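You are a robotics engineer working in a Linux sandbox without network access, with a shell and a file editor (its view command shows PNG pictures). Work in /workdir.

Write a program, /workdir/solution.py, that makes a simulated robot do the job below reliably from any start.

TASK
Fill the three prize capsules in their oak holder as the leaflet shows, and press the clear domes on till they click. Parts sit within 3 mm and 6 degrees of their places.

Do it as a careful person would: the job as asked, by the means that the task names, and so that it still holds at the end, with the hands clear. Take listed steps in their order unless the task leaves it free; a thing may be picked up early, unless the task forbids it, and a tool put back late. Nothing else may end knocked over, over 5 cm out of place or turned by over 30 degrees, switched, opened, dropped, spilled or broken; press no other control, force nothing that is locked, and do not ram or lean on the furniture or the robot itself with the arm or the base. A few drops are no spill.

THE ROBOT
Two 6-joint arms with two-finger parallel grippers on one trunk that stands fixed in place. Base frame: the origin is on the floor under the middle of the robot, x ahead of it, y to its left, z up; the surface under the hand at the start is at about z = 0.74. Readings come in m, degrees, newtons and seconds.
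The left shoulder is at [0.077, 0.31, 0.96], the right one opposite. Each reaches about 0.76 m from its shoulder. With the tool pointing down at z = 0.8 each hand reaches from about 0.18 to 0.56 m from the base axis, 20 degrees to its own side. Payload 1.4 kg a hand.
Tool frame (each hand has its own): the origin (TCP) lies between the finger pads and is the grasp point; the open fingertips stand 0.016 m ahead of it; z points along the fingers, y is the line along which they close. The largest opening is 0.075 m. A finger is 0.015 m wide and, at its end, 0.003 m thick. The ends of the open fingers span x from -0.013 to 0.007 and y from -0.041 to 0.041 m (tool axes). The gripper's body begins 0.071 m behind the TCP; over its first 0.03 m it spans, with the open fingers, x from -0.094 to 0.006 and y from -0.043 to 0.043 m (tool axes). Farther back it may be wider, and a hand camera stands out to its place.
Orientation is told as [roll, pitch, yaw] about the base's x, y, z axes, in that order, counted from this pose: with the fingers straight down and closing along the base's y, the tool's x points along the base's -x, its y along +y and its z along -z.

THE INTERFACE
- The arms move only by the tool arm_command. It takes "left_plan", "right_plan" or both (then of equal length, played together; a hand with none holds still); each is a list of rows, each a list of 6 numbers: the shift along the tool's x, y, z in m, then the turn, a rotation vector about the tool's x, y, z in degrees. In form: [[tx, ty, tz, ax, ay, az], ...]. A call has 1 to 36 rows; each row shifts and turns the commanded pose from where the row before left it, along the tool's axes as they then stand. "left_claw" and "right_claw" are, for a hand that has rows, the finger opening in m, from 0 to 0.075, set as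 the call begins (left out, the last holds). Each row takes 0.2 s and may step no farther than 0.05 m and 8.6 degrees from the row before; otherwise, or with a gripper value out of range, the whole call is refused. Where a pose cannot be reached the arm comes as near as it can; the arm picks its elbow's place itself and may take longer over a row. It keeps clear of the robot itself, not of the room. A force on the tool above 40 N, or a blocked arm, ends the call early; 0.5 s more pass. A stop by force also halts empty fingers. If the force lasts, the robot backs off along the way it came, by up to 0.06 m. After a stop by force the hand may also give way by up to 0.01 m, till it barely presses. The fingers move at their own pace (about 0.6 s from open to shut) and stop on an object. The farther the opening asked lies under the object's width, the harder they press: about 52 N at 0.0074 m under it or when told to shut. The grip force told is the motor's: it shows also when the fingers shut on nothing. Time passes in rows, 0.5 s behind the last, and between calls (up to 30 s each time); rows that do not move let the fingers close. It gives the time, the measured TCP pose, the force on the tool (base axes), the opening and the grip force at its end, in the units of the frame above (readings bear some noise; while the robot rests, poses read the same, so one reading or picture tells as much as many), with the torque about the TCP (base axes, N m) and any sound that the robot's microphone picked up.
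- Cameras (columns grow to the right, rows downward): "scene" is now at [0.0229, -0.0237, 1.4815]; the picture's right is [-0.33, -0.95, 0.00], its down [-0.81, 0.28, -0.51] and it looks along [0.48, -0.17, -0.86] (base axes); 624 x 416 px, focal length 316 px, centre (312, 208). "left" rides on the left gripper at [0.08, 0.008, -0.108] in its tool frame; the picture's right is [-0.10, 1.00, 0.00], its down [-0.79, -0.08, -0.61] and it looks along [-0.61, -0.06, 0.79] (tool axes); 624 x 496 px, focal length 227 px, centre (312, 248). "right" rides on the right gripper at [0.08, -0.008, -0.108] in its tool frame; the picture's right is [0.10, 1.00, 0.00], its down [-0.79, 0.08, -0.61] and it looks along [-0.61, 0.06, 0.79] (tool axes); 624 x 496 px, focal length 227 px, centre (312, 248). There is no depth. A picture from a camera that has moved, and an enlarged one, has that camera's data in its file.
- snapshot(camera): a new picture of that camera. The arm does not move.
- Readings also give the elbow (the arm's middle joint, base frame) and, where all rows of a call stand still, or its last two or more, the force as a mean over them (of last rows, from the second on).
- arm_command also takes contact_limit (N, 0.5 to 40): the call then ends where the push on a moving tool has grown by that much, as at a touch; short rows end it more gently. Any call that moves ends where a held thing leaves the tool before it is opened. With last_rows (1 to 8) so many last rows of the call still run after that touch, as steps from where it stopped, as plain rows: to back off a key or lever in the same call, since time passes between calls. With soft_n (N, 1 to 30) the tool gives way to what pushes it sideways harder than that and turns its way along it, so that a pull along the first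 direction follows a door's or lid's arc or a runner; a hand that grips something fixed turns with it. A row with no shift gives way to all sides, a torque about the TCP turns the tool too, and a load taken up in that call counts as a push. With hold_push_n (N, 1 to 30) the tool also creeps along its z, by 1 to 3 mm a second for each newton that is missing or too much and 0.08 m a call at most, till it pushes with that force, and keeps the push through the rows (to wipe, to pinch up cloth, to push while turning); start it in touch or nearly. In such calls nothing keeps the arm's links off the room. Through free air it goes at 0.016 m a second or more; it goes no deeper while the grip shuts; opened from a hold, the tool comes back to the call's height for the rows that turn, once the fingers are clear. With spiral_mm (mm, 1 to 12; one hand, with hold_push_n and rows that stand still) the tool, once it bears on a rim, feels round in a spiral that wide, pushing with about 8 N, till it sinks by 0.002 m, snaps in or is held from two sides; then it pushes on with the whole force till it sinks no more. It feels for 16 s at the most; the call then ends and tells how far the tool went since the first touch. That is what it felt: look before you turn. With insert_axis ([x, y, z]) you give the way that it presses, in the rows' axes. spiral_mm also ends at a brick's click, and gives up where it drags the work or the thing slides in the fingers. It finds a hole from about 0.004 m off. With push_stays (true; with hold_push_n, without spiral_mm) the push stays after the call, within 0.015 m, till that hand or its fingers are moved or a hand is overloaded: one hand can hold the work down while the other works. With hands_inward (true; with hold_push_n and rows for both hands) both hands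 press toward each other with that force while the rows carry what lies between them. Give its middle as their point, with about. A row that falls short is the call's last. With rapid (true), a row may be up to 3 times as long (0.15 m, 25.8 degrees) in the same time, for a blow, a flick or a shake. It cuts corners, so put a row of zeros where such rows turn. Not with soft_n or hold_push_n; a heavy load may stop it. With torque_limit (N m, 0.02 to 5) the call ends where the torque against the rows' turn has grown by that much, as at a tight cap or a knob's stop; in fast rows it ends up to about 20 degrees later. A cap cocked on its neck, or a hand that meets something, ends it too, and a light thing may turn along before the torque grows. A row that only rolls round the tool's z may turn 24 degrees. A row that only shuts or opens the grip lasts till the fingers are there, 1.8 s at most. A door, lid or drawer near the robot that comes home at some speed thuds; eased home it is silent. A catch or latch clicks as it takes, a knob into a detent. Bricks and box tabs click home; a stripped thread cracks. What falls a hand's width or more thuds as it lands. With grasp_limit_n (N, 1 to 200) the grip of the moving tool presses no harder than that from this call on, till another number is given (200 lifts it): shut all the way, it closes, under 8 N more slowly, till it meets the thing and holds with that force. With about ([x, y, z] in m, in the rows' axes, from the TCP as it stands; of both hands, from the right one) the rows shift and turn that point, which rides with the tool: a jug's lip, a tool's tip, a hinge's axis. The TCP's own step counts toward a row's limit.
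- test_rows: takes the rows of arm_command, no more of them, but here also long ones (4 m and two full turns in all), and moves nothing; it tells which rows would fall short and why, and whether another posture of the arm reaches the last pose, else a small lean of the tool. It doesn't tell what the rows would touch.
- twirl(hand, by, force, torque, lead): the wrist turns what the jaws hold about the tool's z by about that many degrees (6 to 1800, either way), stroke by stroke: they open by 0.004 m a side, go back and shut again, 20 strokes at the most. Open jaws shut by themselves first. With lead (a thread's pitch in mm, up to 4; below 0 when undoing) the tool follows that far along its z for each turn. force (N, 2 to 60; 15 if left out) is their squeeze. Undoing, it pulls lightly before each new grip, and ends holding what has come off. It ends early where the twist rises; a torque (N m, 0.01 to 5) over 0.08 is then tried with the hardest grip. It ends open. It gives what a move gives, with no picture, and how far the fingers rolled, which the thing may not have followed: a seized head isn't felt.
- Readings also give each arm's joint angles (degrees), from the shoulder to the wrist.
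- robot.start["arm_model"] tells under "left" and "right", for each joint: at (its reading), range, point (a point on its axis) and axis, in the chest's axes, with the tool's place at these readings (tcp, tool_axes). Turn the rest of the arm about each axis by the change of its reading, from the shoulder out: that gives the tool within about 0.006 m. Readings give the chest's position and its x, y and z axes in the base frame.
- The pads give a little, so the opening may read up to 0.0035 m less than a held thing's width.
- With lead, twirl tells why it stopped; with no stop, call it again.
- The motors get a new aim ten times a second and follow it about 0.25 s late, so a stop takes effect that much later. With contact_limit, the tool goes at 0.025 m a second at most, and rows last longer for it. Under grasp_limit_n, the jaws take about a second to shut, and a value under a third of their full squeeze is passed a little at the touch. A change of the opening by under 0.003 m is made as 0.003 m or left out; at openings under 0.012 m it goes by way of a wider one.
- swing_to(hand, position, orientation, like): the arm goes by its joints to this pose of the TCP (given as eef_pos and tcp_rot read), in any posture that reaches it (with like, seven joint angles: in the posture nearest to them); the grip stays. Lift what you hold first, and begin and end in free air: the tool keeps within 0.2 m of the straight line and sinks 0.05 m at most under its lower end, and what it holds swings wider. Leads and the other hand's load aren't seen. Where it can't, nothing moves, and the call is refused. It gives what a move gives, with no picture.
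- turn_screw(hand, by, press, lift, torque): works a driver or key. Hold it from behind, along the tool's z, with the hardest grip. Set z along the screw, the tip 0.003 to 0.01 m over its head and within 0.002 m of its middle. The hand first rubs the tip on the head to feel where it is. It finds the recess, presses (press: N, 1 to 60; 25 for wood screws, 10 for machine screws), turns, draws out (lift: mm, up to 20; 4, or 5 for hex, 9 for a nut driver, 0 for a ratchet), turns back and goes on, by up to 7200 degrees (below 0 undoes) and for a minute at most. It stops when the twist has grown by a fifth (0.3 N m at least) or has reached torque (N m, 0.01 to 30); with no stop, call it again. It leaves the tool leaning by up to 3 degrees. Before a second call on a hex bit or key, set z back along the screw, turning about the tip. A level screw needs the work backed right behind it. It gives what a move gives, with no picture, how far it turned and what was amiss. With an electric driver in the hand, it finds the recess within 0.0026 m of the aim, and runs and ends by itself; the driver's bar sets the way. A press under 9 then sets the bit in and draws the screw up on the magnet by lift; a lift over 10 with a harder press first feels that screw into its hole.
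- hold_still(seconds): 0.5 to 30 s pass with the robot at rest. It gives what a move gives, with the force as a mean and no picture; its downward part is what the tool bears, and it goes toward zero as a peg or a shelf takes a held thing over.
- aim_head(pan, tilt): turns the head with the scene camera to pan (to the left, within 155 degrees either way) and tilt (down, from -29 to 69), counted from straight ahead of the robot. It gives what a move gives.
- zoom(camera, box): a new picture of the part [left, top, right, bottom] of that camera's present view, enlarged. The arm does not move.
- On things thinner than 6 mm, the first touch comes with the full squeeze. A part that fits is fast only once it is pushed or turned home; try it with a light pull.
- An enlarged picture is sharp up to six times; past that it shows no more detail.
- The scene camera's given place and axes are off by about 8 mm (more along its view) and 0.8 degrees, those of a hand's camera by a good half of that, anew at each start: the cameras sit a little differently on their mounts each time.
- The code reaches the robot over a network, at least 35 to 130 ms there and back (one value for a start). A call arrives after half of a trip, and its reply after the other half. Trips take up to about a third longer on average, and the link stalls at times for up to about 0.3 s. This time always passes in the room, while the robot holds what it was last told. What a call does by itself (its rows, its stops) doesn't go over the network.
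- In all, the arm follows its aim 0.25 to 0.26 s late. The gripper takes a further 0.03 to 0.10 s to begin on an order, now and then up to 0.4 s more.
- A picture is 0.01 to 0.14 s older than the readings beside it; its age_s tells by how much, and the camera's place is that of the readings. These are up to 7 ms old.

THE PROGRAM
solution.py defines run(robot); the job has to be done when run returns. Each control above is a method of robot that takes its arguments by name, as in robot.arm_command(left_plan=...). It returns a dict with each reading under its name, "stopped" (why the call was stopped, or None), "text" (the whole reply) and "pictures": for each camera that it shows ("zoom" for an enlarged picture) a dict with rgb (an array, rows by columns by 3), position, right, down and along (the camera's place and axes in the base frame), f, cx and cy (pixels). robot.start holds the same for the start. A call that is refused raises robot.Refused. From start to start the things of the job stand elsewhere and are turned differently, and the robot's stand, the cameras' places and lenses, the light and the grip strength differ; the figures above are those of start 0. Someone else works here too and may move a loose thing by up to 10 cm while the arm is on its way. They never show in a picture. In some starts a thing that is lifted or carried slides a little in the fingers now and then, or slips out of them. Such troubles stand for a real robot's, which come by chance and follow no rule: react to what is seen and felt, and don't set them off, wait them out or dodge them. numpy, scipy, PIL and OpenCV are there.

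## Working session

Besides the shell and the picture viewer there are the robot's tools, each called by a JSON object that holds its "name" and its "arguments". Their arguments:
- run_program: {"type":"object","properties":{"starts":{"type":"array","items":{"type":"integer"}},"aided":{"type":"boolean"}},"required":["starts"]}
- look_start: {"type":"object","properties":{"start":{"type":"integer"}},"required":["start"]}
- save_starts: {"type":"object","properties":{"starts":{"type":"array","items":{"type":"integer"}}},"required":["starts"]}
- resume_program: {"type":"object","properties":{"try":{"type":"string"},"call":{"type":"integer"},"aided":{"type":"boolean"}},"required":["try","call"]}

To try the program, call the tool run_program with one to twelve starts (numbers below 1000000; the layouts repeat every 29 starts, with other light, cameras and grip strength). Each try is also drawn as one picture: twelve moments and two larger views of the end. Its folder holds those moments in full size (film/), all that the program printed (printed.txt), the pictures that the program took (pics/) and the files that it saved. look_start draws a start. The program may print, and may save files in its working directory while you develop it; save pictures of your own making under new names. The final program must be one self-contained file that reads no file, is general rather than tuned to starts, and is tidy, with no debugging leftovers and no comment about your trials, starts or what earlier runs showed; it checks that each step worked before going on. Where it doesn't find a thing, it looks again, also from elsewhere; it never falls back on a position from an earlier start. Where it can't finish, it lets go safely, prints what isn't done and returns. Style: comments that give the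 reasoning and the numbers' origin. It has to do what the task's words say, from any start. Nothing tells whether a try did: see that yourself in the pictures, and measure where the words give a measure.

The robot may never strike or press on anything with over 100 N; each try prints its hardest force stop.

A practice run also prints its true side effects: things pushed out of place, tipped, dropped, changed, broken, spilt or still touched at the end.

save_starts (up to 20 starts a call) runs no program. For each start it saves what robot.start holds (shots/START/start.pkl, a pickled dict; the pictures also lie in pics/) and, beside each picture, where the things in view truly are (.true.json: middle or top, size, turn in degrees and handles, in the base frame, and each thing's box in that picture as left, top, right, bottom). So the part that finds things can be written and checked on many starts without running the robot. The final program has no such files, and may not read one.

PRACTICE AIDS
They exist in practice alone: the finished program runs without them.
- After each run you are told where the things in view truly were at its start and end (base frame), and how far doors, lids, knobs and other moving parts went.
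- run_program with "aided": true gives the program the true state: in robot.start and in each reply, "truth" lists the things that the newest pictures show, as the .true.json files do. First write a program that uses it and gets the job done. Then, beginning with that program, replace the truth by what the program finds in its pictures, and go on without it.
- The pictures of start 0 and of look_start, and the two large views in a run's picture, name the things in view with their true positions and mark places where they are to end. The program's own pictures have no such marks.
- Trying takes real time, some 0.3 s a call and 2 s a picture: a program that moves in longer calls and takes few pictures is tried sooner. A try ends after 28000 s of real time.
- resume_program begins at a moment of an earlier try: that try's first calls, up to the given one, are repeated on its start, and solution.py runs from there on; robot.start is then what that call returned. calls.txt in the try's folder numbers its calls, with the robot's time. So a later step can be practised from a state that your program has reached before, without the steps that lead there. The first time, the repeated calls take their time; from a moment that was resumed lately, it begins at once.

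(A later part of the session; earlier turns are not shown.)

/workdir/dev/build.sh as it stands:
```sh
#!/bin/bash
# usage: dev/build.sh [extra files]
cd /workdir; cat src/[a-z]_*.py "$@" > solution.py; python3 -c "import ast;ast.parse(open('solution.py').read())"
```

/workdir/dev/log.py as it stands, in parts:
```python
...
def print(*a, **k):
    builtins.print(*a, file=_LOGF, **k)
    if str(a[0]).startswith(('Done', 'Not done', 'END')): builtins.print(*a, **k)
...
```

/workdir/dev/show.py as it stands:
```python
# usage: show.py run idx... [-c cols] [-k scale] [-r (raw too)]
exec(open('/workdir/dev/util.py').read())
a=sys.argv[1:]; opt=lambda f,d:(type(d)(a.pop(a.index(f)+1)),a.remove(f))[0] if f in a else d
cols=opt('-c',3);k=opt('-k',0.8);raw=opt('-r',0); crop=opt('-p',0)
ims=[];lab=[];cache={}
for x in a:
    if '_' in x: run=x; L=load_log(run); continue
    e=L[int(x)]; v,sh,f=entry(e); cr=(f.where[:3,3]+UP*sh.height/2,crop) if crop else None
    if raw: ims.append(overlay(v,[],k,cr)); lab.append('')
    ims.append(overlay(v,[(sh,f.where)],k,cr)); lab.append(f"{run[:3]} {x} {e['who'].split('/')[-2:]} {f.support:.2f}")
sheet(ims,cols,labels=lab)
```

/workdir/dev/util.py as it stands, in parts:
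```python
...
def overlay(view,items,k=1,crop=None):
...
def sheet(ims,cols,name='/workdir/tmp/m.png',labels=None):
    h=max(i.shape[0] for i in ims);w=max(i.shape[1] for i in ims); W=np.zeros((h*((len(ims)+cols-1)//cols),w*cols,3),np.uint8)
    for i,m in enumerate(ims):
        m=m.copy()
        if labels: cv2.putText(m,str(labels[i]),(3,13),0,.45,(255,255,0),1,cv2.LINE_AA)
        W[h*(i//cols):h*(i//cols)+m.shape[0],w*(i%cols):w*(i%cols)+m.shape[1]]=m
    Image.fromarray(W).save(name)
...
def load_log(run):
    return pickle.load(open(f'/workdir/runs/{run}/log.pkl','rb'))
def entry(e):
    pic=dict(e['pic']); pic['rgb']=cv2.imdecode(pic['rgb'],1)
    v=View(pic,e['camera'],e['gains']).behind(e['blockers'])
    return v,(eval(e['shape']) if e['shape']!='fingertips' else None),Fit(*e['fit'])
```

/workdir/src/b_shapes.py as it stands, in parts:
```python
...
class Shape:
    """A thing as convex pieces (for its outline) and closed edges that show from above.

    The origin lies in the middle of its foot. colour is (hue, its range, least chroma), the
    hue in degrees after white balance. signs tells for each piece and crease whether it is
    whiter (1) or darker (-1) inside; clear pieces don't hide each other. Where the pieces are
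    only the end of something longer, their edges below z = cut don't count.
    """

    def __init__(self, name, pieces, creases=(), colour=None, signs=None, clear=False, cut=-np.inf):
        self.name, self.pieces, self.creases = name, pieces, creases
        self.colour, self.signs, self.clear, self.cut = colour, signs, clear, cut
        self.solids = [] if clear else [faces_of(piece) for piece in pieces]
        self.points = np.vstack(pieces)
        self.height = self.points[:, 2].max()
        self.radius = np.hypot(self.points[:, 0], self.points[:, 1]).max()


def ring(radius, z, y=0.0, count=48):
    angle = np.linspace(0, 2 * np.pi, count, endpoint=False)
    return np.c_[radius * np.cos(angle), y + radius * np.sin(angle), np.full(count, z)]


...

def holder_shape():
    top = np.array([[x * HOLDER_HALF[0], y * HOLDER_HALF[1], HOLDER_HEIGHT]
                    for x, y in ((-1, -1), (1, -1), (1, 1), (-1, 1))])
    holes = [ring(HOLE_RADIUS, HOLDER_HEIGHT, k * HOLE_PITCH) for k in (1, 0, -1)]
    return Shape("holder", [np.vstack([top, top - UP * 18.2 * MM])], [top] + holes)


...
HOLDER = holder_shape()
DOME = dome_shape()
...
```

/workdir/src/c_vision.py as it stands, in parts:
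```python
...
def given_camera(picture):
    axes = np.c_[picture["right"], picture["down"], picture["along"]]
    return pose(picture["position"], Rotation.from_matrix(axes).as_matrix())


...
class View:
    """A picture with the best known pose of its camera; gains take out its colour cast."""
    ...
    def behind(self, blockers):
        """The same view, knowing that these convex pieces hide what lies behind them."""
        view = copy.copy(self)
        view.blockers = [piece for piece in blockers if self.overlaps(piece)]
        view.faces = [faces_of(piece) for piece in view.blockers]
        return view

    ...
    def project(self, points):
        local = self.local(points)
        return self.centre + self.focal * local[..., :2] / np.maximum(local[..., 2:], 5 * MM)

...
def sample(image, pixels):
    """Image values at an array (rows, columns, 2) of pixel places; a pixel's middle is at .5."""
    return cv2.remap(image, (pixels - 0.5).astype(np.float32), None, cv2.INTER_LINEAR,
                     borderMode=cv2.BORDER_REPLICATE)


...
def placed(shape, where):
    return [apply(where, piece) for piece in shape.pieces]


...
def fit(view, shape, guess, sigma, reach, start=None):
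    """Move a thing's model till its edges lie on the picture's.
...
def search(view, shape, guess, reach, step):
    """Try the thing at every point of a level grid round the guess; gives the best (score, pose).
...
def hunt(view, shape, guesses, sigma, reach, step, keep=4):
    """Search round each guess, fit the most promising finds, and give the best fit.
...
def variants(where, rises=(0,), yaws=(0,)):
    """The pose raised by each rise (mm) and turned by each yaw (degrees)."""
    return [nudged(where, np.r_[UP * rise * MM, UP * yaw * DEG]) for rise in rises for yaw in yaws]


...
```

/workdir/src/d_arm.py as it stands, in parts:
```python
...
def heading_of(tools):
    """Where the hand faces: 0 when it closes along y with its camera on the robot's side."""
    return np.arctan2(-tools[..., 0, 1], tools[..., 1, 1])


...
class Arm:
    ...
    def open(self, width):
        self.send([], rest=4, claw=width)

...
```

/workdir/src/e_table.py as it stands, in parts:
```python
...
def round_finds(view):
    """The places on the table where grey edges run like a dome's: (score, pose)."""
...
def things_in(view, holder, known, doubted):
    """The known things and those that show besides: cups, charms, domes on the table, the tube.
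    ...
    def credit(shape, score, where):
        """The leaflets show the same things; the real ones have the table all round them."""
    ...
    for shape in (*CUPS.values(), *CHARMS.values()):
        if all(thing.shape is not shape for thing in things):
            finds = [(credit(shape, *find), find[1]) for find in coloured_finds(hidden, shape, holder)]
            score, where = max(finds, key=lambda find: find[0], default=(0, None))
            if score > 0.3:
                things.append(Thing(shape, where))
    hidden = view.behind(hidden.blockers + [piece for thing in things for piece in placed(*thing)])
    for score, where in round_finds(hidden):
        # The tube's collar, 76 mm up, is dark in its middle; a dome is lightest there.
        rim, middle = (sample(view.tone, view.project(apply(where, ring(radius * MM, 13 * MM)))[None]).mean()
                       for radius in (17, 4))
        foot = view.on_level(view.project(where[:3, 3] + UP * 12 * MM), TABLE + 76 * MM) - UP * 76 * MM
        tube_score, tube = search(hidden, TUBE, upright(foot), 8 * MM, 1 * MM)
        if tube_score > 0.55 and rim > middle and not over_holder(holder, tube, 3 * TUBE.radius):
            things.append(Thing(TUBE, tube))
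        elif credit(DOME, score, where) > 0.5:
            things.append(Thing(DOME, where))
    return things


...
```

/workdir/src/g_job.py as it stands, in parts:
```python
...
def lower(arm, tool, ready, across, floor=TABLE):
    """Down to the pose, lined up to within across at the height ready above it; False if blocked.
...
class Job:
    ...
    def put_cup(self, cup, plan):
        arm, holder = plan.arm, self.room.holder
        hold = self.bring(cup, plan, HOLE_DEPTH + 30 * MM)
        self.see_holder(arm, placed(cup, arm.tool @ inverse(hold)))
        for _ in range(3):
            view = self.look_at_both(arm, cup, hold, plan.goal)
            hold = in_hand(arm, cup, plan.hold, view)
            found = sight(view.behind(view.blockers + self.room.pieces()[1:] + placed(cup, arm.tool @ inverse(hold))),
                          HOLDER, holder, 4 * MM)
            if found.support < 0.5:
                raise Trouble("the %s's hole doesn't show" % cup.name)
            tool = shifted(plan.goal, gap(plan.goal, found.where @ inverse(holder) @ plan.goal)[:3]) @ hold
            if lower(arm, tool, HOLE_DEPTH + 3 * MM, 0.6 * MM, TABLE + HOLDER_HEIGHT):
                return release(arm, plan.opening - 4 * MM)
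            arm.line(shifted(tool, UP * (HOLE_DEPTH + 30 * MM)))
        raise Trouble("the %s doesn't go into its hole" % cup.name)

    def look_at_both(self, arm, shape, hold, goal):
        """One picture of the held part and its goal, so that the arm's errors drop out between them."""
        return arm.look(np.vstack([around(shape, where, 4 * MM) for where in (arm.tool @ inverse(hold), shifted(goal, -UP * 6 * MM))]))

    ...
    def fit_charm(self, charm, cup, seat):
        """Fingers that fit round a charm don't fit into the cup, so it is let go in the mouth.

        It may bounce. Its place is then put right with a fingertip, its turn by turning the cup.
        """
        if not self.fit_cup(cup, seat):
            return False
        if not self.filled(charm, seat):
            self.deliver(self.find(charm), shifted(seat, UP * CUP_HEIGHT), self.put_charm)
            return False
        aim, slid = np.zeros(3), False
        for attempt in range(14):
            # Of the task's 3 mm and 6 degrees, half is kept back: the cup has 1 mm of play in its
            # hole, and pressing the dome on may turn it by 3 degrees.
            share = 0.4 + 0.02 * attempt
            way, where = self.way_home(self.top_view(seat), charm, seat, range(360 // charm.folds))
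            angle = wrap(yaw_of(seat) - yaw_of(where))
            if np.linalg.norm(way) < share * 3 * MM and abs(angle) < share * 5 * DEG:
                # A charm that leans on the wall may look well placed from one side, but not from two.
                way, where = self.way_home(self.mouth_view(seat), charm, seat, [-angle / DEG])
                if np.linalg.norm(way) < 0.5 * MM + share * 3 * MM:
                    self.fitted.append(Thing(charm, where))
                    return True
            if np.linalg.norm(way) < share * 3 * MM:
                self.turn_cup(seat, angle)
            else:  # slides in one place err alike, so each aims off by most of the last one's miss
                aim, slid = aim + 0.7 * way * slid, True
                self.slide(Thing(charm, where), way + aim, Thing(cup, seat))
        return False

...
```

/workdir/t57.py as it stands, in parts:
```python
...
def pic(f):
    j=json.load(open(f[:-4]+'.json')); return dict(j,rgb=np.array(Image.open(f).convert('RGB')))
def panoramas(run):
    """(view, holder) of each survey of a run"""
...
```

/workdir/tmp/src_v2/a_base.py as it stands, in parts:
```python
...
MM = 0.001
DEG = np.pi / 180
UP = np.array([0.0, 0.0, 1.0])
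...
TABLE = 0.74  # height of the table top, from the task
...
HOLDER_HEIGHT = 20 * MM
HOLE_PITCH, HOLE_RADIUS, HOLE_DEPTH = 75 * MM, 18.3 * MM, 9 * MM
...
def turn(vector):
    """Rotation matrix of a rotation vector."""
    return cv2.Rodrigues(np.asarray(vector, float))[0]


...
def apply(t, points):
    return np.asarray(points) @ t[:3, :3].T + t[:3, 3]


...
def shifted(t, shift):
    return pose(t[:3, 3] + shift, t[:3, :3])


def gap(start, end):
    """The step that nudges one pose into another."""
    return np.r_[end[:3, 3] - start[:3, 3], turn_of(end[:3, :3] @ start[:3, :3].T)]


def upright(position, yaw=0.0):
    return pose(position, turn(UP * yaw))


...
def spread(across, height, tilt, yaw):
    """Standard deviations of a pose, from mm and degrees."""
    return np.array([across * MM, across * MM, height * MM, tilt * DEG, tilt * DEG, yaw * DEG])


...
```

```bash
cd /workdir && cat > t68.py <<'E'
__name__='x'
exec(open('t57.py').read())
view,n,h=panoramas('043_start20'); v=view(9); print(n)
th=things_in(v,h,[],[])
print([(t.shape.name,t.where[:2,3]) for t in th])
print([(round(s,2),w[:2,3]) for s,w in round_finds(v.behind(placed(HOLDER,h)))])
p=np.array([.494,.48,.77])
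sheet([overlay(v,[],4,(p,500)),overlay(v,[t for t in th if t.where[1,3]>.4],4,(p,500))],2)
E
python3 t68.py; sed -n 150,166p runs/043_start20/log.txt | cut -c1-200
```

```text
17
[('pink cup', array([0.46, 0.21])), ('blue cup', array([0.46, 0.06])), ('green cup', array([0.47, 0.14])), ('dome', array([ 0.56, -0.13])), ('dome', array([0.63, 0.22])), ('dome', array([ 0.55, -0.  ])), ('tube', array([0.5 , 0.51])), ('dome', array([0.49, 0.46]))]
[(np.float64(0.85), array([ 0.56, -0.13])), (np.float64(0.82), array([0.63, 0.22])), (np.float64(0.8), array([ 0.55, -0.  ])), (np.float64(0.7), array([0.55, 0.56])), (np.float64(0.59), array([ 0.71, -0.42])), (np.float64(0.52), array([0.72, 0.4 ])), (np.float64(0.52), array([0.49, 0.46])), (np.float64(0.5), array([ 0.7 , -0.17])), (np.float64(0.49), array([0.73, 0.26])), (np.float64(0.48), array([ 0.73, -0.04])), (np.float64(0.46), array([0.72, 0.12])), (np.float64(0.46), array([0.72, 0.3 ])), (np.float64(0.45), array([0.72, 0.16])), (np.float64(0.41), array([ 0.68, -0.05])), (np.float64(0.41), array([ 0.73, -0.24])), (np.float64(0.39), array([0.7 , 0.51])), (np.float64(0.39), array([0.51, 0.6 ])), (np.float64(0.37), array([ 0.74, -0.29])), (np.float64(0.35), array([0.33, 0.57])), (np.float64(0.35), array([0.38, 0.44])), (np.float64(0.34), array([0.73, 0.03])), (np.float64(0.33), array([0.56, 0.1 ])), (np.float64(0.33), array([ 0.69, -0.09])), (np.float64(0.32), array([ 0.73, -0.35])), (np.float64(0.32), array([ 0.69, -0.47]))]
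   settle -> True n 6 miss [-0.2  0.3  0.3 -0.1  0.2 -0. ] F [-0.1, 1.4, 1.4]
   [69] g/in_place/sight green cup sup 0.88 vis 1.00 off [-0.4 -1.1 -0.1  0.2  0.4 -0. ] at [463.  133.2 750.9] yaw 0.6
   in_place -> True TRUTH [0.46, 0.119, 0.765] yaw 1 tilt 0 cup TRUTH [0.46, 0.119, 0.765] yaw 1 tilt 0
   filled -> True
   [70] fit_charm/top_view/see_holder holder sup 0.90 vis 0.43 off [-0.3 -0.7  0.4 -0.2  0.3 -0.1] at [463.1 133.6 740.4] yaw 0.5
   [71] way_home/see_cup/sight green cup sup 0.92 vis 1.00 off [-0.4 -1.3 -0.5  0.6  0.  -0. ] at [463.  133.  750.5] yaw 0.6
   loop [19.  9. 50.]
   [72] charm_in hand: rel cup [-3.3  2.2] yaw -12.0 TRUTH [0.456, 0.121, 0.76] yaw -13 tilt 0 cup [0.46, 0.119, 0.765] ya
slide [ 3.3 -2.2] green cup  (call 269, t 477, cpu 72)
   [73] slide/hover/see_holder holder sup 0.88 vis 0.66 off [-2.3  1.8  2.3  0.1  1.  -0. ] at [461.1 136.2 742.3] yaw 0.6
   settle -> True n 4 miss [-0.5  0.6  0.7  0.  -0.   0.1] F [-0.6, 0.6, 0.6]
   settle -> True n 2 miss [-0.9  0.1 -0.8 -0.   0.1  0. ] F [0.3, 0.0, -0.1]
   [74] fit_charm/top_view/see_holder holder sup 0.76 vis 0.32 off [-1.6  5.2  3.9 -0.5 -0.  -0. ] at [461.9 139.6 743.9] yaw 0.6
   [75] way_home/see_cup/sight green cup sup 0.48 vis 1.00 off [ 0.3 -3.6  0.   0.1 -0.2  0. ] at [463.7 130.7 751. ] yaw 0.6
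Trying again: the green cup doesn't show in its hole
   [76] g/in_place/sight green cup sup 0.88 vis 1.00 off [-0.2 -1.2 -0.   0.1  0.6 -0. ] at [463.2 133.1 751. ] yaw 0.6
   in_place -> True TRUTH [0.46, 0.119, 0.765] yaw 1 tilt 0 cup TRUTH [0.46, 0.119, 0.765] yaw 1 tilt 0
```

View /workdir/tmp/m.png

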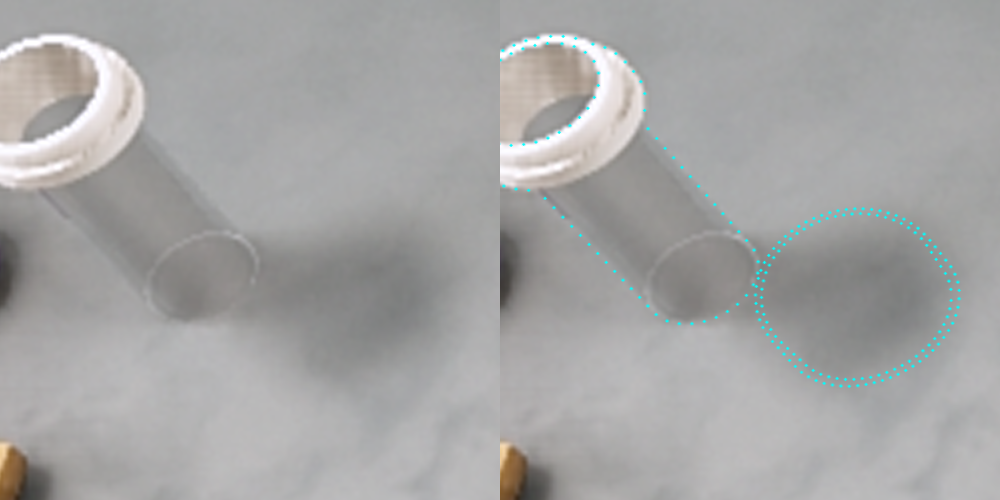

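```bash
cd /workdir && cat > t68.py <<'E'
__name__='x'
exec(open('t57.py').read())
import os
real=[];fake=[]
for run in sorted(os.listdir('runs')):
    if not run.startswith(('038','042','043','030','033','034','035','036')) or not os.path.exists(f'runs/{run}/log.pkl'): continue
    try: view,n,h=panoramas(run)
    except Exception as ex: continue
    if n<2: continue
    L=load_log(run); T=[t['centre'] for e in L[:30] for t in e['truth'] or [] if t['name']=='capsule dome']
    if not T: continue
    v=view(0); hv=v.behind(placed(HOLDER,h))
    for t in things_in(v,h,[],[]):
        if t.shape is not DOME: continue
        w=t.where; sc=search(hv,DOME,w,0,MM)[0]
        m=sample(v.tone,v.project(apply(w,ring(4*MM,13*MM)))[None]).mean()
        s=np.median(sample(v.tone.mean(2),v.project(apply(w,ring(34*MM,14*MM)))[None]))
        ok=min(np.linalg.norm(np.array(c[:2])-w[:2,3]) for c in T)<.03
        (real if ok else fake).append((sc,m/s))
        if not ok: print(run,w[:2,3],sc,m/s)
r=np.array(real); print(len(r),np.sort(r[:,0])[:8],np.sort(r[:,1])[:12],np.median(r,0))
E
python3 t68.py; python3 dev/show.py 043_start20 70 73 74 -c 3 -k 0.8
```

```text
030_start10 [0.74 0.41] 0.545952897354643 1.0684345
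038_start23 [ 0.73 -0.08] 0.5108897158258444 0.8199706
042_start6 [0.52 0.62] 0.6149086445232069 0.75649154
042_start7 [0.48 0.29] 0.5054615586389821 0.8635688
043_start20 [0.49 0.46] 0.5178627716658549 0.8658125
63 [0.64 0.64 0.66 0.68 0.69 0.7  0.71 0.72] [1.02 1.07 1.07 1.08 1.09 1.09 1.09 1.09 1.1  1.1  1.1  1.11] [0.8  1.18]
```

View /workdir/tmp/m.png

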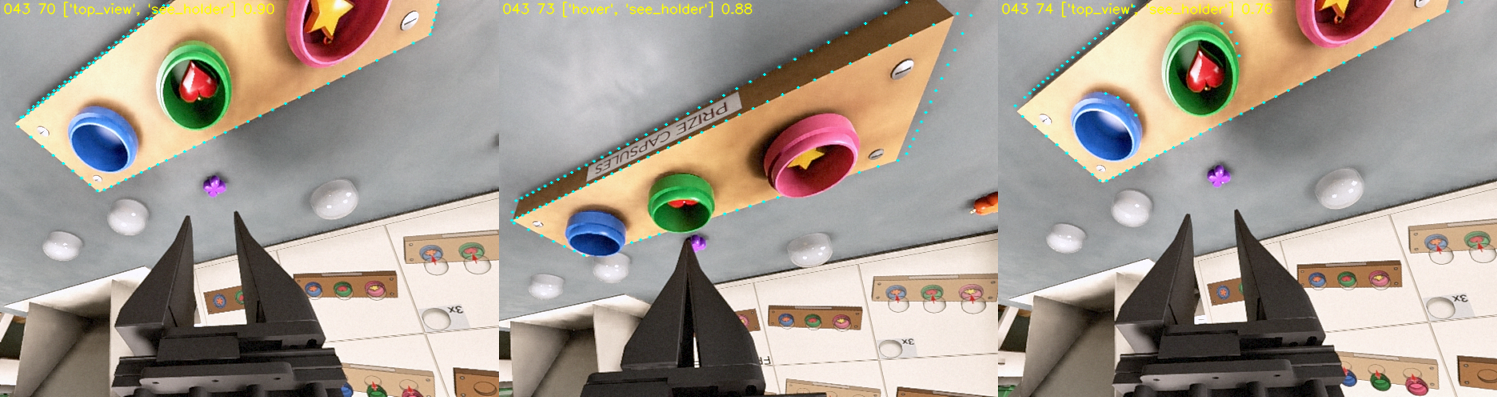

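```bash
cd /workdir && cat > t69.py <<'E'
exec(open('dev/util.py').read())
for run in sys.argv[1:]:
    L=load_log(run)
    for i,e in enumerate(L):
        if not e['who'].endswith('see_holder'): continue
        v,sh,f=entry(e); g=e['guesses'][1]
        t=time.time()
        fs=[fit(v,HOLDER,g,spread(5,4,1,1),r*MM,start=s) for s in (f.where,g) for r in (3,6)]
        b=max(fs,key=lambda f:f.support)
        d=gap(f.where,b.where)/U
        if np.abs(d[:3]).max()>1 : print(run,i,e['who'].split('/')[0],'%.2f -> %.2f'%(f.support,b.support),np.round([x.support for x in fs],2),gap(g,f.where)/U,'->',gap(g,b.where)/U)
    print(run,sum(e['who'].endswith('see_holder') for e in L))
E
python3 t69.py 043_start20 043_start21 043_start6 043_start15 | sed -E 's/ +/ /g'
```

```text
043_start20 70 fit_charm 0.90 -> 0.68 [0.67 0.68 0.68 0.67] [-0.33 -0.75 0.35 -0.16 0.26 -0.08] -> [-0.31 -2.53 0.45 0.9 -0.65 0.49]
043_start20 77 fit_charm 0.86 -> 0.86 [0.86 0.44 0.5 0.51] [-0.39 -0.86 -0.24 -0.13 0.16 -0.08] -> [-0.32 -2.4 -0.24 0.76 -0.54 0.4 ]
043_start20 81 fit_charm 0.87 -> 0.98 [0.75 0.98 0.49 0.49] [-1.27 4.17 2.93 -0.24 -0.16 0.13] -> [ 1.24 -0.22 -1.86 -0.33 -0.18 0.09]
043_start20 94 carry 0.82 -> 0.86 [0.83 0.85 0.86 0.86] [-2.24 0. 2.37 0.13 0.99 -0. ] -> [ 1.62 0.21 -1.27 0.61 -1.27 0.27]
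043_start20 128 reach_for 0.85 -> 0.81 [0.8 0.81 0.8 0.79] [-1.4 -2.15 0.95 0.13 0.73 -0.06] -> [ 0.38 -0.93 -1.12 -0.05 -0.37 -0.18]
043_start20 138 reach_for 0.82 -> 0.76 [0.71 0.71 0.76 0.75] [-1.12 -0.22 -0.23 -0.22 0.34 -0.23] -> [ 0.56 -1.65 -2.27 -0.29 -0.84 -0.27]
043_start20 28
043_start21 154 slide 0.88 -> 0.83 [0.82 0.83 0.82 0.82] [-3.24 0.83 2.66 -0.01 1.6 0.2 ] -> [ 0.27 1.22 -1.03 -0.23 -0.44 0.08]
043_start21 172 carry 0.82 -> 0.80 [0.8 0.8 0.77 0.8 ] [0.16 1.48 1.18 0.1 0.47 0.19] -> [ 1.66 1.34 -0.71 -0.03 -0.71 0.12]
043_start21 177 reach_for 0.84 -> 0.83 [0.81 0.83 0.83 0.8 ] [-1.53 -0.29 0.77 0.22 0.48 -0.02] -> [-0.71 -0.33 -0.39 0.41 -0.09 0.04]
043_start21 41
043_start6 32 carry 0.92 -> 0.90 [0.9 0.9 0.9 0.9] [-1.71 0.1 1.6 0.29 1.18 0.04] -> [-0.22 -0.91 0.08 -0.12 0.03 -0.19]
043_start6 45 carry 0.92 -> 0.83 [0.82 0.83 0.81 0.82] [-1.34 -0.9 1.33 -0.24 1.12 -0.24] -> [ 1.4 -3.07 -1.66 -0.48 -0.61 -0.41]
043_start6 57 fit_charm 0.92 -> 0.48 [0.48 0.46 0.45 0.48] [-0.17 0.59 -0.55 -0.14 -0.02 -0.06] -> [ 0.95 0.92 -2.65 -0.09 -0.49 -0.04]
043_start6 61 fit_charm 0.85 -> 0.53 [0.52 0.53 0.53 0.52] [ 0.8 2.27 -0.34 -0.05 0.1 0.2 ] -> [ 1.7 2.57 -1.54 -0.76 -0.17 0.15]
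043_start6 87 slide 0.91 -> 0.88 [0.79 0.84 0.88 0.84] [-0.87 -3.13 1. 0.95 0.72 0.47] -> [-1.01 -0.97 1.1 0.42 0.86 0.14]
043_start6 91 reach_for 0.88 -> 0.91 [0.89 0.91 0.9 0.87] [-1.22 1.69 1.19 -0.15 0.77 -0.16] -> [-1.09 -0.32 0.83 0.11 0.81 -0.03]
043_start6 143 reach_for 0.93 -> 0.91 [0.91 0.91 0.91 0.9 ] [-1.29 -1.21 1.02 -0.05 0.74 -0.14] -> [-0.83 -1.15 -0.03 0.57 0.83 0.16]
043_start6 153 reach_for 0.90 -> 0.90 [0.85 0.85 0.9 0.86] [-1.08 -2.62 0.5 0.87 0.63 0.28] -> [-1.27 -0.22 0.85 0.08 0.7 -0.09]
043_start6 37
043_start15 119 reach_for 0.92 -> 0.87 [0.85 0.86 0.87 0.86] [-1.65 -1.66 1.48 -0.04 0.98 -0.09] -> [ 0.6 -1.71 -1.26 -0.25 -0.67 -0.19]
043_start15 29
```

```bash
cd /workdir && cat > t70.py <<'E'
exec(open('dev/util.py').read())
ims=[];lab=[]
for run,i in (('043_start20',73),('043_start21',154),('043_start6',45)):
    L=load_log(run); e=L[i]; v,sh,f=entry(e); g=e['guesses'][1]
    b=max([fit(v,HOLDER,g,spread(5,4,1,1),r*MM,start=s) for s in (g,) for r in (3,6,10)],key=lambda f:f.support)
    print(b.support,gap(g,b.where)/U)
    ims.append(overlay(v,[(HOLDER,f.where),(HOLDER,b.where,[],(255,0,0))],1.25)[:400]); lab.append(f'{run} {i}')
sheet(ims,2,labels=lab)
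E
python3 t70.py
```

```text
0.8627316403568978 [-1.89 -3.48  1.66  1.16  1.13  0.7 ]
0.8218212738200623 [ 0.27  1.22 -1.03 -0.23 -0.44  0.08]
0.8150585318169896 [ 1.42 -3.12 -1.68 -0.48 -0.62 -0.41]
```

View /workdir/tmp/m.png

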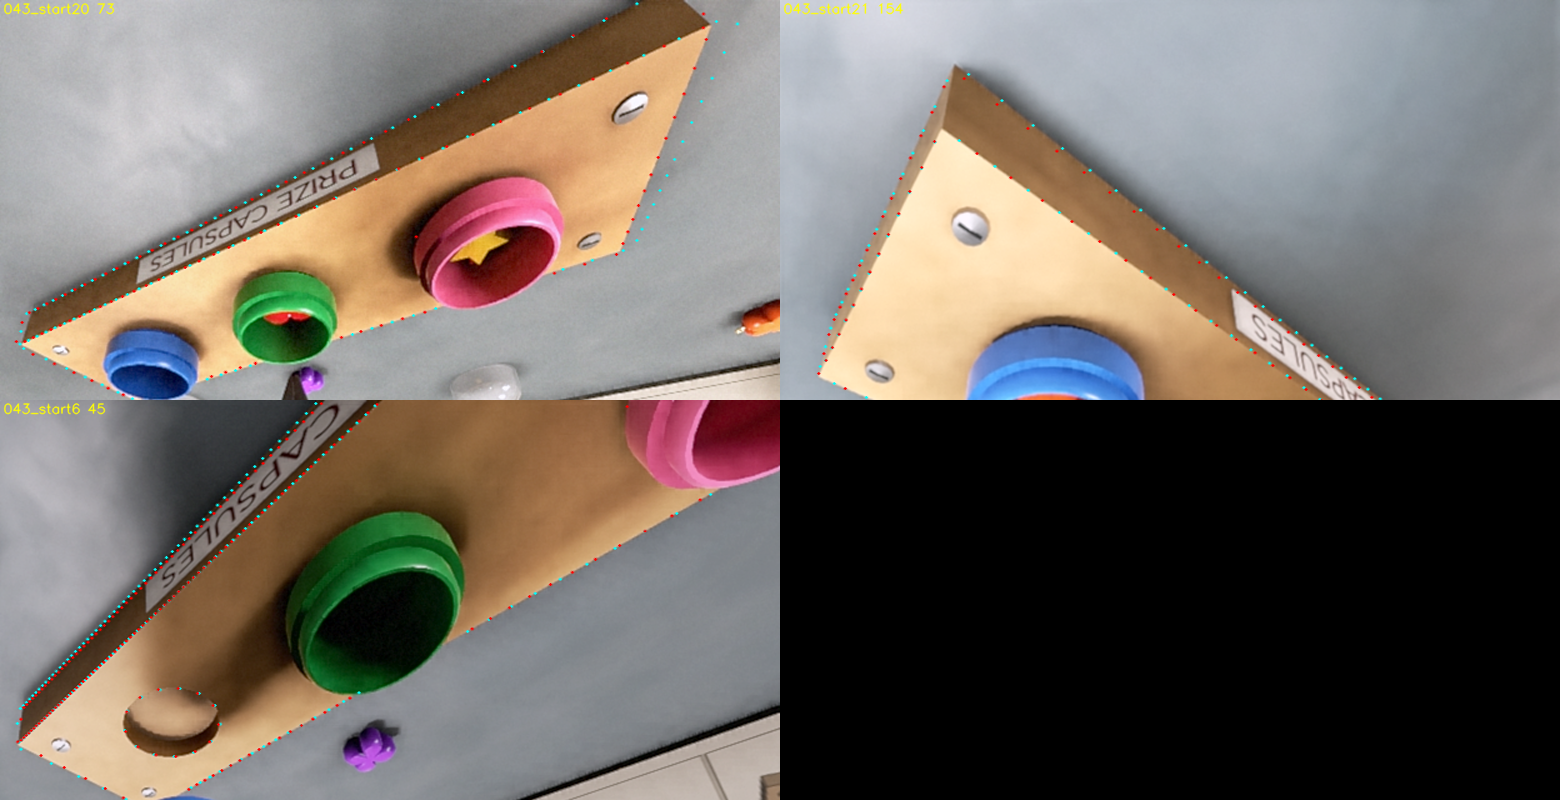

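```bash
cd /workdir && cat > t71.py <<'E'
exec(open('dev/util.py').read())
def variant(side,cut=-np.inf):
    top=HOLDER.creases[0]
    return Shape('holder',[np.vstack([top,top-UP*side*MM])],HOLDER.creases,cut=cut)
V={'18.2':HOLDER,'19':variant(19),'20':variant(20),'cut':variant(19,2*MM),'flat':variant(0.01)}
R={k:[] for k in V}
for run in sys.argv[1:]:
    L=load_log(run)
    for i,e in enumerate(L):
        if not e['who'].endswith('see_holder'): continue
        v,sh,f=entry(e); g=e['guesses'][1]
        for k,s in V.items():
            b=hunt(v,s,e['guesses'],e['sigma'],e['reach'],e['step'])
            R[k].append([*gap(g,b.where)/U,b.support,e['who'].startswith('fit_charm')])
for k in V:
    a=np.array(R[k])
    for top in (0,1):
        b=a[a[:,7]==top]; print(k,top,len(b),'mean',b[:,:7].mean(0),'sd',b[:,:7].std(0),'n>3mm',(np.linalg.norm(b[:,:3],axis=1)>3).sum())
E
(python3 t71.py 043_start20 043_start21 043_start6 > tmp/a.txt &  python3 t71.py 043_start15 043_start16 043_start18 > tmp/b.txt; wait); cat tmp/a.txt tmp/b.txt | sed -E 's/ +/ /g'
```

```text
Still running in the background as job /tmp/bash_jobs.1000/13f03eb037a1 (pid 9081).
```

```bash
cd /workdir; cat tmp/a.txt tmp/b.txt | sed -E 's/ +/ /g'; ps aux | grep t71 | head; cat /tmp/bash_jobs.1000/13f03eb037a1/rc; nproc; uptime
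```

```text
agent     9248  0.0  0.0   4320  2668 ?        S    00:14   0:00 grep t71
2
 00:14:08 up  8:19,  0 users,  load average: 3.96, 3.94, 3.28cat: /tmp/bash_jobs.1000/13f03eb037a1/rc: No such file or directory
```

```bash
cd /workdir && kill -- -$(cat /tmp/bash_jobs.1000/13f03eb037a1/pid); export OMP_NUM_THREADS=1 OPENBLAS_NUM_THREADS=1; cat > t72.py <<'E'
exec(open('dev/util.py').read())
cv2.setNumThreads(1)
L=load_log('043_start20'); e=L[73]; v,sh,f=entry(e)
t=time.time(); b=hunt(v,HOLDER,e['guesses'],e['sigma'],e['reach'],e['step']); print(time.time()-t)
top=HOLDER.creases[0]
for side,cut in ((19,-1),(19,.002),(.01,-1)):
    s=Shape('holder',[np.vstack([top,top-UP*side*MM])],HOLDER.creases,cut=cut)
    t=time.time(); b=hunt(v,s,e['guesses'],e['sigma'],e['reach'],e['step']); print(time.time()-t,b.support,gap(e['guesses'][1],b.where)/U)
E
timeout 120 python3 t72.py
```

```text
0.6118378639221191
0.6079626083374023 0.9682203389830508 [-0.21 -1.77  0.33  0.42  0.25  0.17]
0.5172748565673828 0.9449152542372881 [ 0.61 -0.92 -0.17 -0.06 -0.28 -0.19]
0.497222900390625 0.9957805907172996 [ 0.57 -0.95 -0.14 -0.04 -0.25 -0.17]
```

```bash
cd /workdir && export OMP_NUM_THREADS=1 OPENBLAS_NUM_THREADS=1; sed -i '1a cv2.setNumThreads(1)' t71.py; (timeout 550 python3 t71.py 043_start20 043_start21 043_start6 > tmp/a.txt &  timeout 550 python3 t71.py 043_start15 043_start16 043_start18 > tmp/b.txt; wait); cat tmp/a.txt tmp/b.txt | sed -E 's/ +/ /g'
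```

```text
18.2 0 67 mean [-0.82 0.23 0.82 -0. 0.5 0.03 0.88] sd [1.19 1.35 1.37 0.26 0.66 0.17 0.04] n>3mm 16
18.2 1 39 mean [ 0.01 -0.2 -0.19 0.03 -0.01 -0.02 0.95] sd [0.97 1.92 1.09 0.17 0.2 0.15 0.08] n>3mm 3
19 0 67 mean [-0.02 -0.06 -0.08 0.05 0.11 0.06 0.91] sd [0.97 1.3 0.91 0.25 0.46 0.19 0.06] n>3mm 3
19 1 39 mean [-0. -0.28 -0.17 0. 0.02 -0.02 0.95] sd [0.95 1.81 1.09 0.15 0.15 0.16 0.08] n>3mm 3
20 0 67 mean [ 0.74 0.13 -0.73 -0.04 -0.42 0. 0.94] sd [0.96 1.19 0.64 0.14 0.31 0.18 0.05] n>3mm 7
20 1 39 mean [ 0.03 -0.26 -0.22 0.04 -0.03 -0. 0.94] sd [0.95 1.95 1.07 0.18 0.2 0.17 0.09] n>3mm 3
cut 0 67 mean [ 0.37 0.09 -0.38 -0.04 -0.17 -0. 0.96] sd [0.89 1.08 0.5 0.1 0.27 0.15 0.04] n>3mm 1
cut 1 39 mean [ 0.14 -0.45 -0.44 0.02 -0.04 -0.01 0.99] sd [0.86 1.43 0.43 0.13 0.12 0.17 0.02] n>3mm 0
flat 0 67 mean [ 0.36 0.07 -0.37 -0.05 -0.15 -0.01 0.97] sd [0.89 1.06 0.51 0.1 0.26 0.15 0.05] n>3mm 2
flat 1 39 mean [ 0.12 -0.43 -0.39 0.02 -0.04 -0.01 0.99] sd [0.87 1.42 0.42 0.13 0.12 0.16 0.03] n>3mm 0
18.2 0 66 mean [-0.54 0.25 0.36 -0.07 0.25 -0.02 0.89] sd [1.42 1.45 1.5 0.22 0.77 0.18 0.06] n>3mm 19
18.2 1 39 mean [ 0.3 -0.24 0.07 0.12 0.01 0.01 0.99] sd [0.93 1.64 0.67 0.29 0.12 0.2 0.03] n>3mm 2
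19 0 66 mean [-0.51 0.03 0.25 0.01 0.28 0.02 0.93] sd [1.13 1.4 0.82 0.25 0.35 0.17 0.05] n>3mm 7
19 1 39 mean [ 0.3 -0.23 0.08 0.12 0. 0.01 0.99] sd [0.93 1.65 0.71 0.3 0.12 0.2 0.03] n>3mm 2
20 0 66 mean [ 0.27 0.05 -0.46 -0. -0.27 0.02 0.94] sd [1. 1.48 0.61 0.2 0.24 0.19 0.05] n>3mm 5
20 1 39 mean [ 0.29 -0.2 0.1 0.13 -0.02 0.01 0.99] sd [0.95 1.69 0.76 0.32 0.12 0.2 0.03] n>3mm 2
cut 0 66 mean [-0.01 0.08 -0.19 -0.03 -0.05 0.01 0.96] sd [0.99 1.39 0.59 0.15 0.21 0.17 0.04] n>3mm 3
cut 1 39 mean [ 0.27 -0.2 0.13 0.15 -0.04 0.02 0.99] sd [0.91 1.74 0.83 0.31 0.12 0.22 0.04] n>3mm 3
flat 0 66 mean [-0.04 0.16 -0.18 -0.02 -0.02 0.01 0.97] sd [0.96 1.34 0.55 0.12 0.2 0.16 0.05] n>3mm 1
flat 1 39 mean [ 0.42 -0.27 -0.25 0.07 -0.03 -0.01 0.99] sd [0.9 1.71 0.36 0.11 0.06 0.21 0.03] n>3mm 3
```

```bash
cd /workdir && export OMP_NUM_THREADS=1 OPENBLAS_NUM_THREADS=1; cat > t73.py <<'E'
exec(open('dev/util.py').read())
cv2.setNumThreads(1)
top=HOLDER.creases[0]
NEW=Shape('holder',[np.vstack([top,top-UP*HOLDER_HEIGHT])],HOLDER.creases,cut=HOLDER_HEIGHT-0.1*MM)
for run in sys.argv[1:]:
    L=load_log(run); print(run)
    for i,e in enumerate(L[:24]):
        if e['shape']!='HOLDER' or 'see_holder' in e['who'] or 'put_cup' in e['who']: continue
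        v,sh,f=entry(e)
        b=hunt(v,NEW,e['guesses'],e['sigma'],e['reach'],e['step'],e['keep'])
        print('  ',i,e['who'].split('/')[-1],len(e['guesses']),'%.2f -> %.2f'%(f.support,b.support),(gap(f.where,b.where)/U).round(1))
E
(timeout 550 python3 t73.py 043_start20 043_start21 043_start6 > tmp/a.txt &  timeout 550 python3 t73.py 043_start15 043_start16 043_start18 > tmp/b.txt; wait); cat tmp/a.txt tmp/b.txt | sed -E 's/ +/ /g'
```

```text
043_start20
 0 aim 15 0.95 -> 1.00 [-0.5 -0.2 0.7 -0.1 0.1 -0.1]
 2 calibrate 45 0.97 -> 1.00 [ 0. -0. 0. 0. -0. 0.]
 3 calibrate 3 0.92 -> 1.00 [ 0.1 -0. -0. -0. -0. 0. ]
 4 calibrate 3 0.92 -> 1.00 [-0. 0. 0. -0. 0. -0.]
 5 calibrate 3 0.99 -> 0.99 [ 0.1 -0. -0.1 -0. -0.1 -0. ]
 6 calibrate 3 0.91 -> 1.00 [ 0. -0. -0. 0. -0. 0.]
 8 calibrate 45 0.91 -> 1.00 [-0.1 -0. 0.1 -0. 0. -0. ]
 9 calibrate 3 0.87 -> 0.97 [-0. -0. 0. 0. 0. -0.]
 10 calibrate 3 0.87 -> 0.95 [ 0.1 0. -0.1 0. -0. 0. ]
 11 calibrate 3 0.92 -> 1.00 [-0.1 -0. 0.1 0. 0. 0. ]
 12 calibrate 3 0.91 -> 0.99 [-0. -0. 0. 0. 0. 0.]
043_start21
 0 aim 15 0.95 -> 1.00 [-0.1 0. 0.1 -0. 0. -0. ]
 2 calibrate 45 0.96 -> 0.99 [-0. -0. 0.1 0. 0. 0. ]
 3 calibrate 3 0.84 -> 0.92 [ 0.2 -0.4 -0.2 0. -0. 0. ]
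 4 calibrate 3 0.90 -> 0.94 [-0. -0. 0. 0. 0. 0.]
 5 calibrate 3 0.88 -> 0.98 [-0.1 0. 0.1 0. 0. 0. ]
 6 calibrate 3 0.84 -> 0.93 [-0.2 -0. 0.2 -0.1 0.1 -0.1]
 8 calibrate 45 0.97 -> 0.99 [ 0. -0. -0. 0. -0. 0.]
 9 calibrate 3 0.98 -> 0.98 [ 0.2 -0. -0.1 0. -0.2 0. ]
 10 calibrate 3 0.91 -> 1.00 [-0.1 -0. 0.1 -0. 0. -0. ]
 11 calibrate 3 0.91 -> 1.00 [-0. 0. 0. -0. 0. -0.]
 12 calibrate 3 0.91 -> 1.00 [-0. 0. 0. 0. 0. 0.]
043_start6
 0 aim 15 0.95 -> 1.00 [-0. 0. 0.1 0. -0. 0. ]
 2 calibrate 45 0.96 -> 1.00 [ 0.1 0. -0. 0. -0. 0. ]
 3 calibrate 3 0.93 -> 0.98 [ 0. 0. 0. 0. -0. -0.]
 4 calibrate 3 0.98 -> 1.00 [ 0.1 0. -0.1 0. -0.1 0. ]
 5 calibrate 3 0.91 -> 1.00 [-0. 0. 0. -0. -0. -0.]
 6 calibrate 3 0.99 -> 1.00 [ 0. 0. -0. -0. -0. 0.]
 8 calibrate 45 0.94 -> 1.00 [ 0. -0. -0. 0. -0. 0.]
 9 calibrate 3 0.91 -> 1.00 [-0.1 0.1 0.1 0. 0. 0. ]
 10 calibrate 3 0.99 -> 1.00 [ 0. 0. -0. 0. -0. 0.]
 11 calibrate 3 0.90 -> 0.98 [-0.1 -0. 0.1 -0. 0. -0. ]
 12 calibrate 3 0.90 -> 0.99 [-0. 0. 0. 0. 0. 0.]
043_start15
 0 aim 15 0.92 -> 0.99 [-0.1 -0. 0.1 0. 0. 0. ]
 2 calibrate 45 0.95 -> 1.00 [ 0.1 -0. -0. -0. -0. 0. ]
 3 calibrate 3 0.90 -> 0.96 [ 0.7 -1.1 -0.9 -0.1 -0.3 -0.1]
 4 calibrate 3 0.87 -> 0.96 [ 0. -0. -0. 0. 0. 0.]
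 5 calibrate 3 0.93 -> 1.00 [-0.1 0. 0.1 0. 0. 0. ]
 6 calibrate 3 0.88 -> 0.91 [ 0.1 -0. -0.1 -0.1 -0.1 -0. ]
 8 calibrate 45 0.95 -> 1.00 [ 0.1 -0. -0. 0. -0. 0. ]
 9 calibrate 3 0.93 -> 0.99 [-0. 0. 0. -0. 0. -0.]
 10 calibrate 3 0.90 -> 0.96 [-0.1 -0. 0. 0. 0. 0. ]
 11 calibrate 3 0.94 -> 0.97 [-0. -0. 0. -0. 0. 0.]
 12 calibrate 3 0.89 -> 0.97 [-0. 0.1 0. -0.1 0. -0.1]
043_start16
 0 aim 15 0.95 -> 1.00 [-0.1 -0. 0.1 -0. 0. -0. ]
 2 calibrate 45 0.98 -> 1.00 [-0. -0. 0. 0. 0. 0.]
 3 calibrate 3 0.88 -> 0.99 [ 0.4 -0.4 -0.4 -0. -0.1 -0. ]
 4 calibrate 3 0.97 -> 0.99 [-0. -0. 0. 0. 0. 0.]
 5 calibrate 3 0.91 -> 1.00 [-0.1 0. 0. 0. 0. 0. ]
 6 calibrate 3 0.91 -> 1.00 [-0.1 -0. 0.1 -0. 0. -0. ]
 8 calibrate 45 0.91 -> 1.00 [-0. 0. 0. 0. 0. -0.]
 9 calibrate 3 0.96 -> 0.97 [ 0.1 0. -0.2 0.1 -0.2 0. ]
 10 calibrate 3 0.89 -> 1.00 [-0.8 -0.5 0.6 -0.1 0.2 -0.1]
 11 calibrate 3 0.90 -> 1.00 [-0. 0. 0. -0. 0. -0.]
 12 calibrate 3 0.87 -> 0.96 [ 0. 0. -0. 0. -0. 0.]
043_start18
 0 aim 15 0.96 -> 1.00 [-0. 0. 0. 0. 0. 0.]
 2 calibrate 45 0.96 -> 1.00 [ 0.1 0. -0. 0. -0. 0. ]
 3 calibrate 3 0.90 -> 1.00 [ 0.3 -0.3 -0.4 -0. -0.1 -0. ]
 4 calibrate 3 0.98 -> 1.00 [ 0. 0. -0. -0. -0. -0.]
 5 calibrate 3 0.91 -> 1.00 [-0. 0. 0. 0. 0. 0.]
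 6 calibrate 3 0.96 -> 0.97 [ 0.1 -0. -0.2 -0.1 -0.2 -0. ]
 8 calibrate 45 0.94 -> 1.00 [ 0.1 -0. -0. -0. -0. -0. ]
 9 calibrate 3 0.98 -> 0.99 [ 0.2 0. -0.2 0.1 -0.3 0. ]
 10 calibrate 3 0.91 -> 1.00 [-0. -0. 0. -0. 0. -0.]
 11 calibrate 3 0.90 -> 0.99 [-0. 0. 0. 0. 0. 0.]
 12 calibrate 3 0.91 -> 0.98 [-0.1 -0.1 0.2 -0.1 0.1 -0. ]
```

```bash
cd /workdir && cp -r src tmp/src_v3 && python3 - <<'E'
import re
def sub(f,a,b):
    s=open(f).read(); assert s.count(a)==1,(f,a,s.count(a)); open(f,'w').write(s.replace(a,b))
sub('src/b_shapes.py','''def holder_shape():
    top''','''def holder_shape():
    """Only its top face counts: the lower edges melt into the shadow beside them."""
    top''')
sub('src/b_shapes.py','''[np.vstack([top, top - UP * 18.2 * MM])], [top] + holes)''','''[np.vstack([top, top - UP * HOLDER_HEIGHT])], [top] + holes, cut=HOLDER_HEIGHT - 0.1 * MM)''')
sub('src/b_shapes.py','''clear pieces don't hide each other. Where the pieces are
    only the end of something longer, their edges below z = cut don't count.''','''clear pieces don't hide each other. Edges below z = cut
    don't count.''')
sub('src/e_table.py','''        # The tube's collar, 76 mm up, is dark in its middle; a dome is lightest there.
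        rim, middle = (sample(view.tone, view.project(apply(where, ring(radius * MM, 13 * MM)))[None]).mean()
                       for radius in (17, 4))
''','''        # A dome is lightest in its middle. The tube's collar, 76 mm up, is dark there; so is its shadow.
        middle, rim, beside = (np.median(sample(view.tone, view.project(apply(where, ring(radius * MM, 13 * MM)))[None]))
                               for radius in (4, 17, 34))
''')
sub('src/e_table.py','''        elif credit(DOME, score, where) > 0.5:''','''        elif credit(DOME, score, where) > 0.5 and middle > 0.95 * beside:''')
sub('src/g_job.py','''        for _ in range(3):
            view = self.look_at_both(arm, cup, hold, plan.goal)''','''        # The hole has 1 mm of play. A camera errs most along its line of sight, so a cup that
        # stops on the rim is aimed off that way first, and then across.
        for aside in np.array([[0, 0, 0], [-1, 0, 0], [1, 0, 0], [0, -1, 0], [0, 1, 0]]) * 1.2 * MM:
            view = self.look_at_both(arm, cup, hold, plan.goal)''')
sub('src/g_job.py','''            if lower(arm, tool, HOLE_DEPTH + 3 * MM''','''            tool = shifted(tool, turn(UP * heading_of(tool)) @ aside)
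            if lower(arm, tool, HOLE_DEPTH + 3 * MM''')
sub('src/g_job.py','''            # Of the task's 3 mm and 6 degrees, half is kept back: the cup has 1 mm of play in its
            # hole, and pressing the dome on may turn it by 3 degrees.
            share = 0.4 + 0.02 * attempt
''','''            # Most of the task's 3 mm and 6 degrees is kept back: the cup has 1 mm of play in its
            # hole, and the dome's click may jolt the charm by as much, and by 3 degrees.
            near, straight = (0.8 + 0.07 * attempt) * MM, (2 + 0.1 * attempt) * DEG
''')
sub('src/g_job.py','''if np.linalg.norm(way) < share * 3 * MM and abs(angle) < share * 5 * DEG:''','''if np.linalg.norm(way) < near and abs(angle) < straight:''')
sub('src/g_job.py','''if np.linalg.norm(way) < 0.5 * MM + share * 3 * MM:''','''if np.linalg.norm(way) < near + 0.7 * MM:''')
sub('src/g_job.py','''if np.linalg.norm(way) < share * 3 * MM:
                self.turn_cup''','''if np.linalg.norm(way) < near:
                self.turn_cup''')
E
export OMP_NUM_THREADS=1 OPENBLAS_NUM_THREADS=1
cat > t74.py <<'E'
__name__='x'
exec(open('t57.py').read())
cv2.setNumThreads(1)
import os
for run in sorted(os.listdir('runs')):
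    if not run.startswith(('038','042','043','030','033','034','035','036')) or not os.path.exists(f'runs/{run}/log.pkl'): continue
    try: view,n,h=panoramas(run)
    except Exception as ex: continue
    if n<2: continue
    # rough search in the wide picture
    f=[f for f in sorted(glob.glob(f'runs/{run}/pics/*_scene.png'),key=lambda f:int(f.split('/')[-1].split('_')[0]))]
    zs=sorted(glob.glob(f'runs/{run}/pics/*zoom.png'),key=lambda f:int(f.split('/')[-1].split('_')[0])); z0=int(zs[0].split('/')[-1].split('_')[0])
    w=pic([x for x in f if int(x.split('/')[-1].split('_')[0])<z0][-1]); v=View(w,given_camera(w))
    gs=[g for y in (-.15,.15) for g in variants(upright([.46,y,TABLE]),yaws=range(-40,41,4))]
    sc,r=max((search(v,HOLDER,g,.15,5*MM) for g in gs),key=lambda f:f[0])
    th=things_in(view(0),h,[],[]); names=[t.shape.name for t in th]
    print(run,'%.2f'%sc,(gap(r,h)/U)[[0,1,5]].round(0),'domes',names.count('dome'),'tube',names.count('tube'),len(names))
E
timeout 550 python3 t74.py
```

```text
030_start10 0.90 [-11.  -5.  -1.] domes 4 tube 1 11
030_start17 0.93 [1. 2. 0.] domes 3 tube 1 10
030_start23 0.94 [-7. -4.  1.] domes 3 tube 1 10
030_start8 0.95 [ 2.  0. -0.] domes 3 tube 1 10
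030_start9 0.95 [-3. -1. -1.] domes 3 tube 1 10
038_start17 0.92 [1. 2. 0.] domes 3 tube 1 10
038_start23 0.94 [-8. -4.  1.] domes 3 tube 1 10
038_start8 0.95 [-3.  0. -0.] domes 3 tube 1 10
038_start9 0.94 [-3. -1. -1.] domes 3 tube 1 10
042_start11 0.95 [-8.  1. -0.] domes 3 tube 1 10
042_start12 0.94 [ 5.  3. -0.] domes 3 tube 1 10
042_start13 0.93 [ 8. -2. -1.] domes 3 tube 1 10
042_start14 0.91 [-7.  1. -0.] domes 3 tube 1 10
042_start6 0.95 [-1.  2. -0.] domes 3 tube 1 10
042_start7 0.87 [-4. -2.  1.] domes 3 tube 1 10
043_start15 0.91 [-11.  -3.   0.] domes 3 tube 1 10
043_start16 0.95 [-3.  0. -0.] domes 3 tube 1 10
043_start18 0.94 [ 1. -2.  0.] domes 3 tube 1 10
043_start20 0.95 [-7. -1.  1.] domes 3 tube 1 10
043_start21 0.94 [-3. -2. -0.] domes 3 tube 1 10
043_start6 0.94 [-1.  2. -0.] domes 3 tube 1 10
```

```bash
cd /workdir && dev/build.sh dev/log.py
```

```text
(no output)
```

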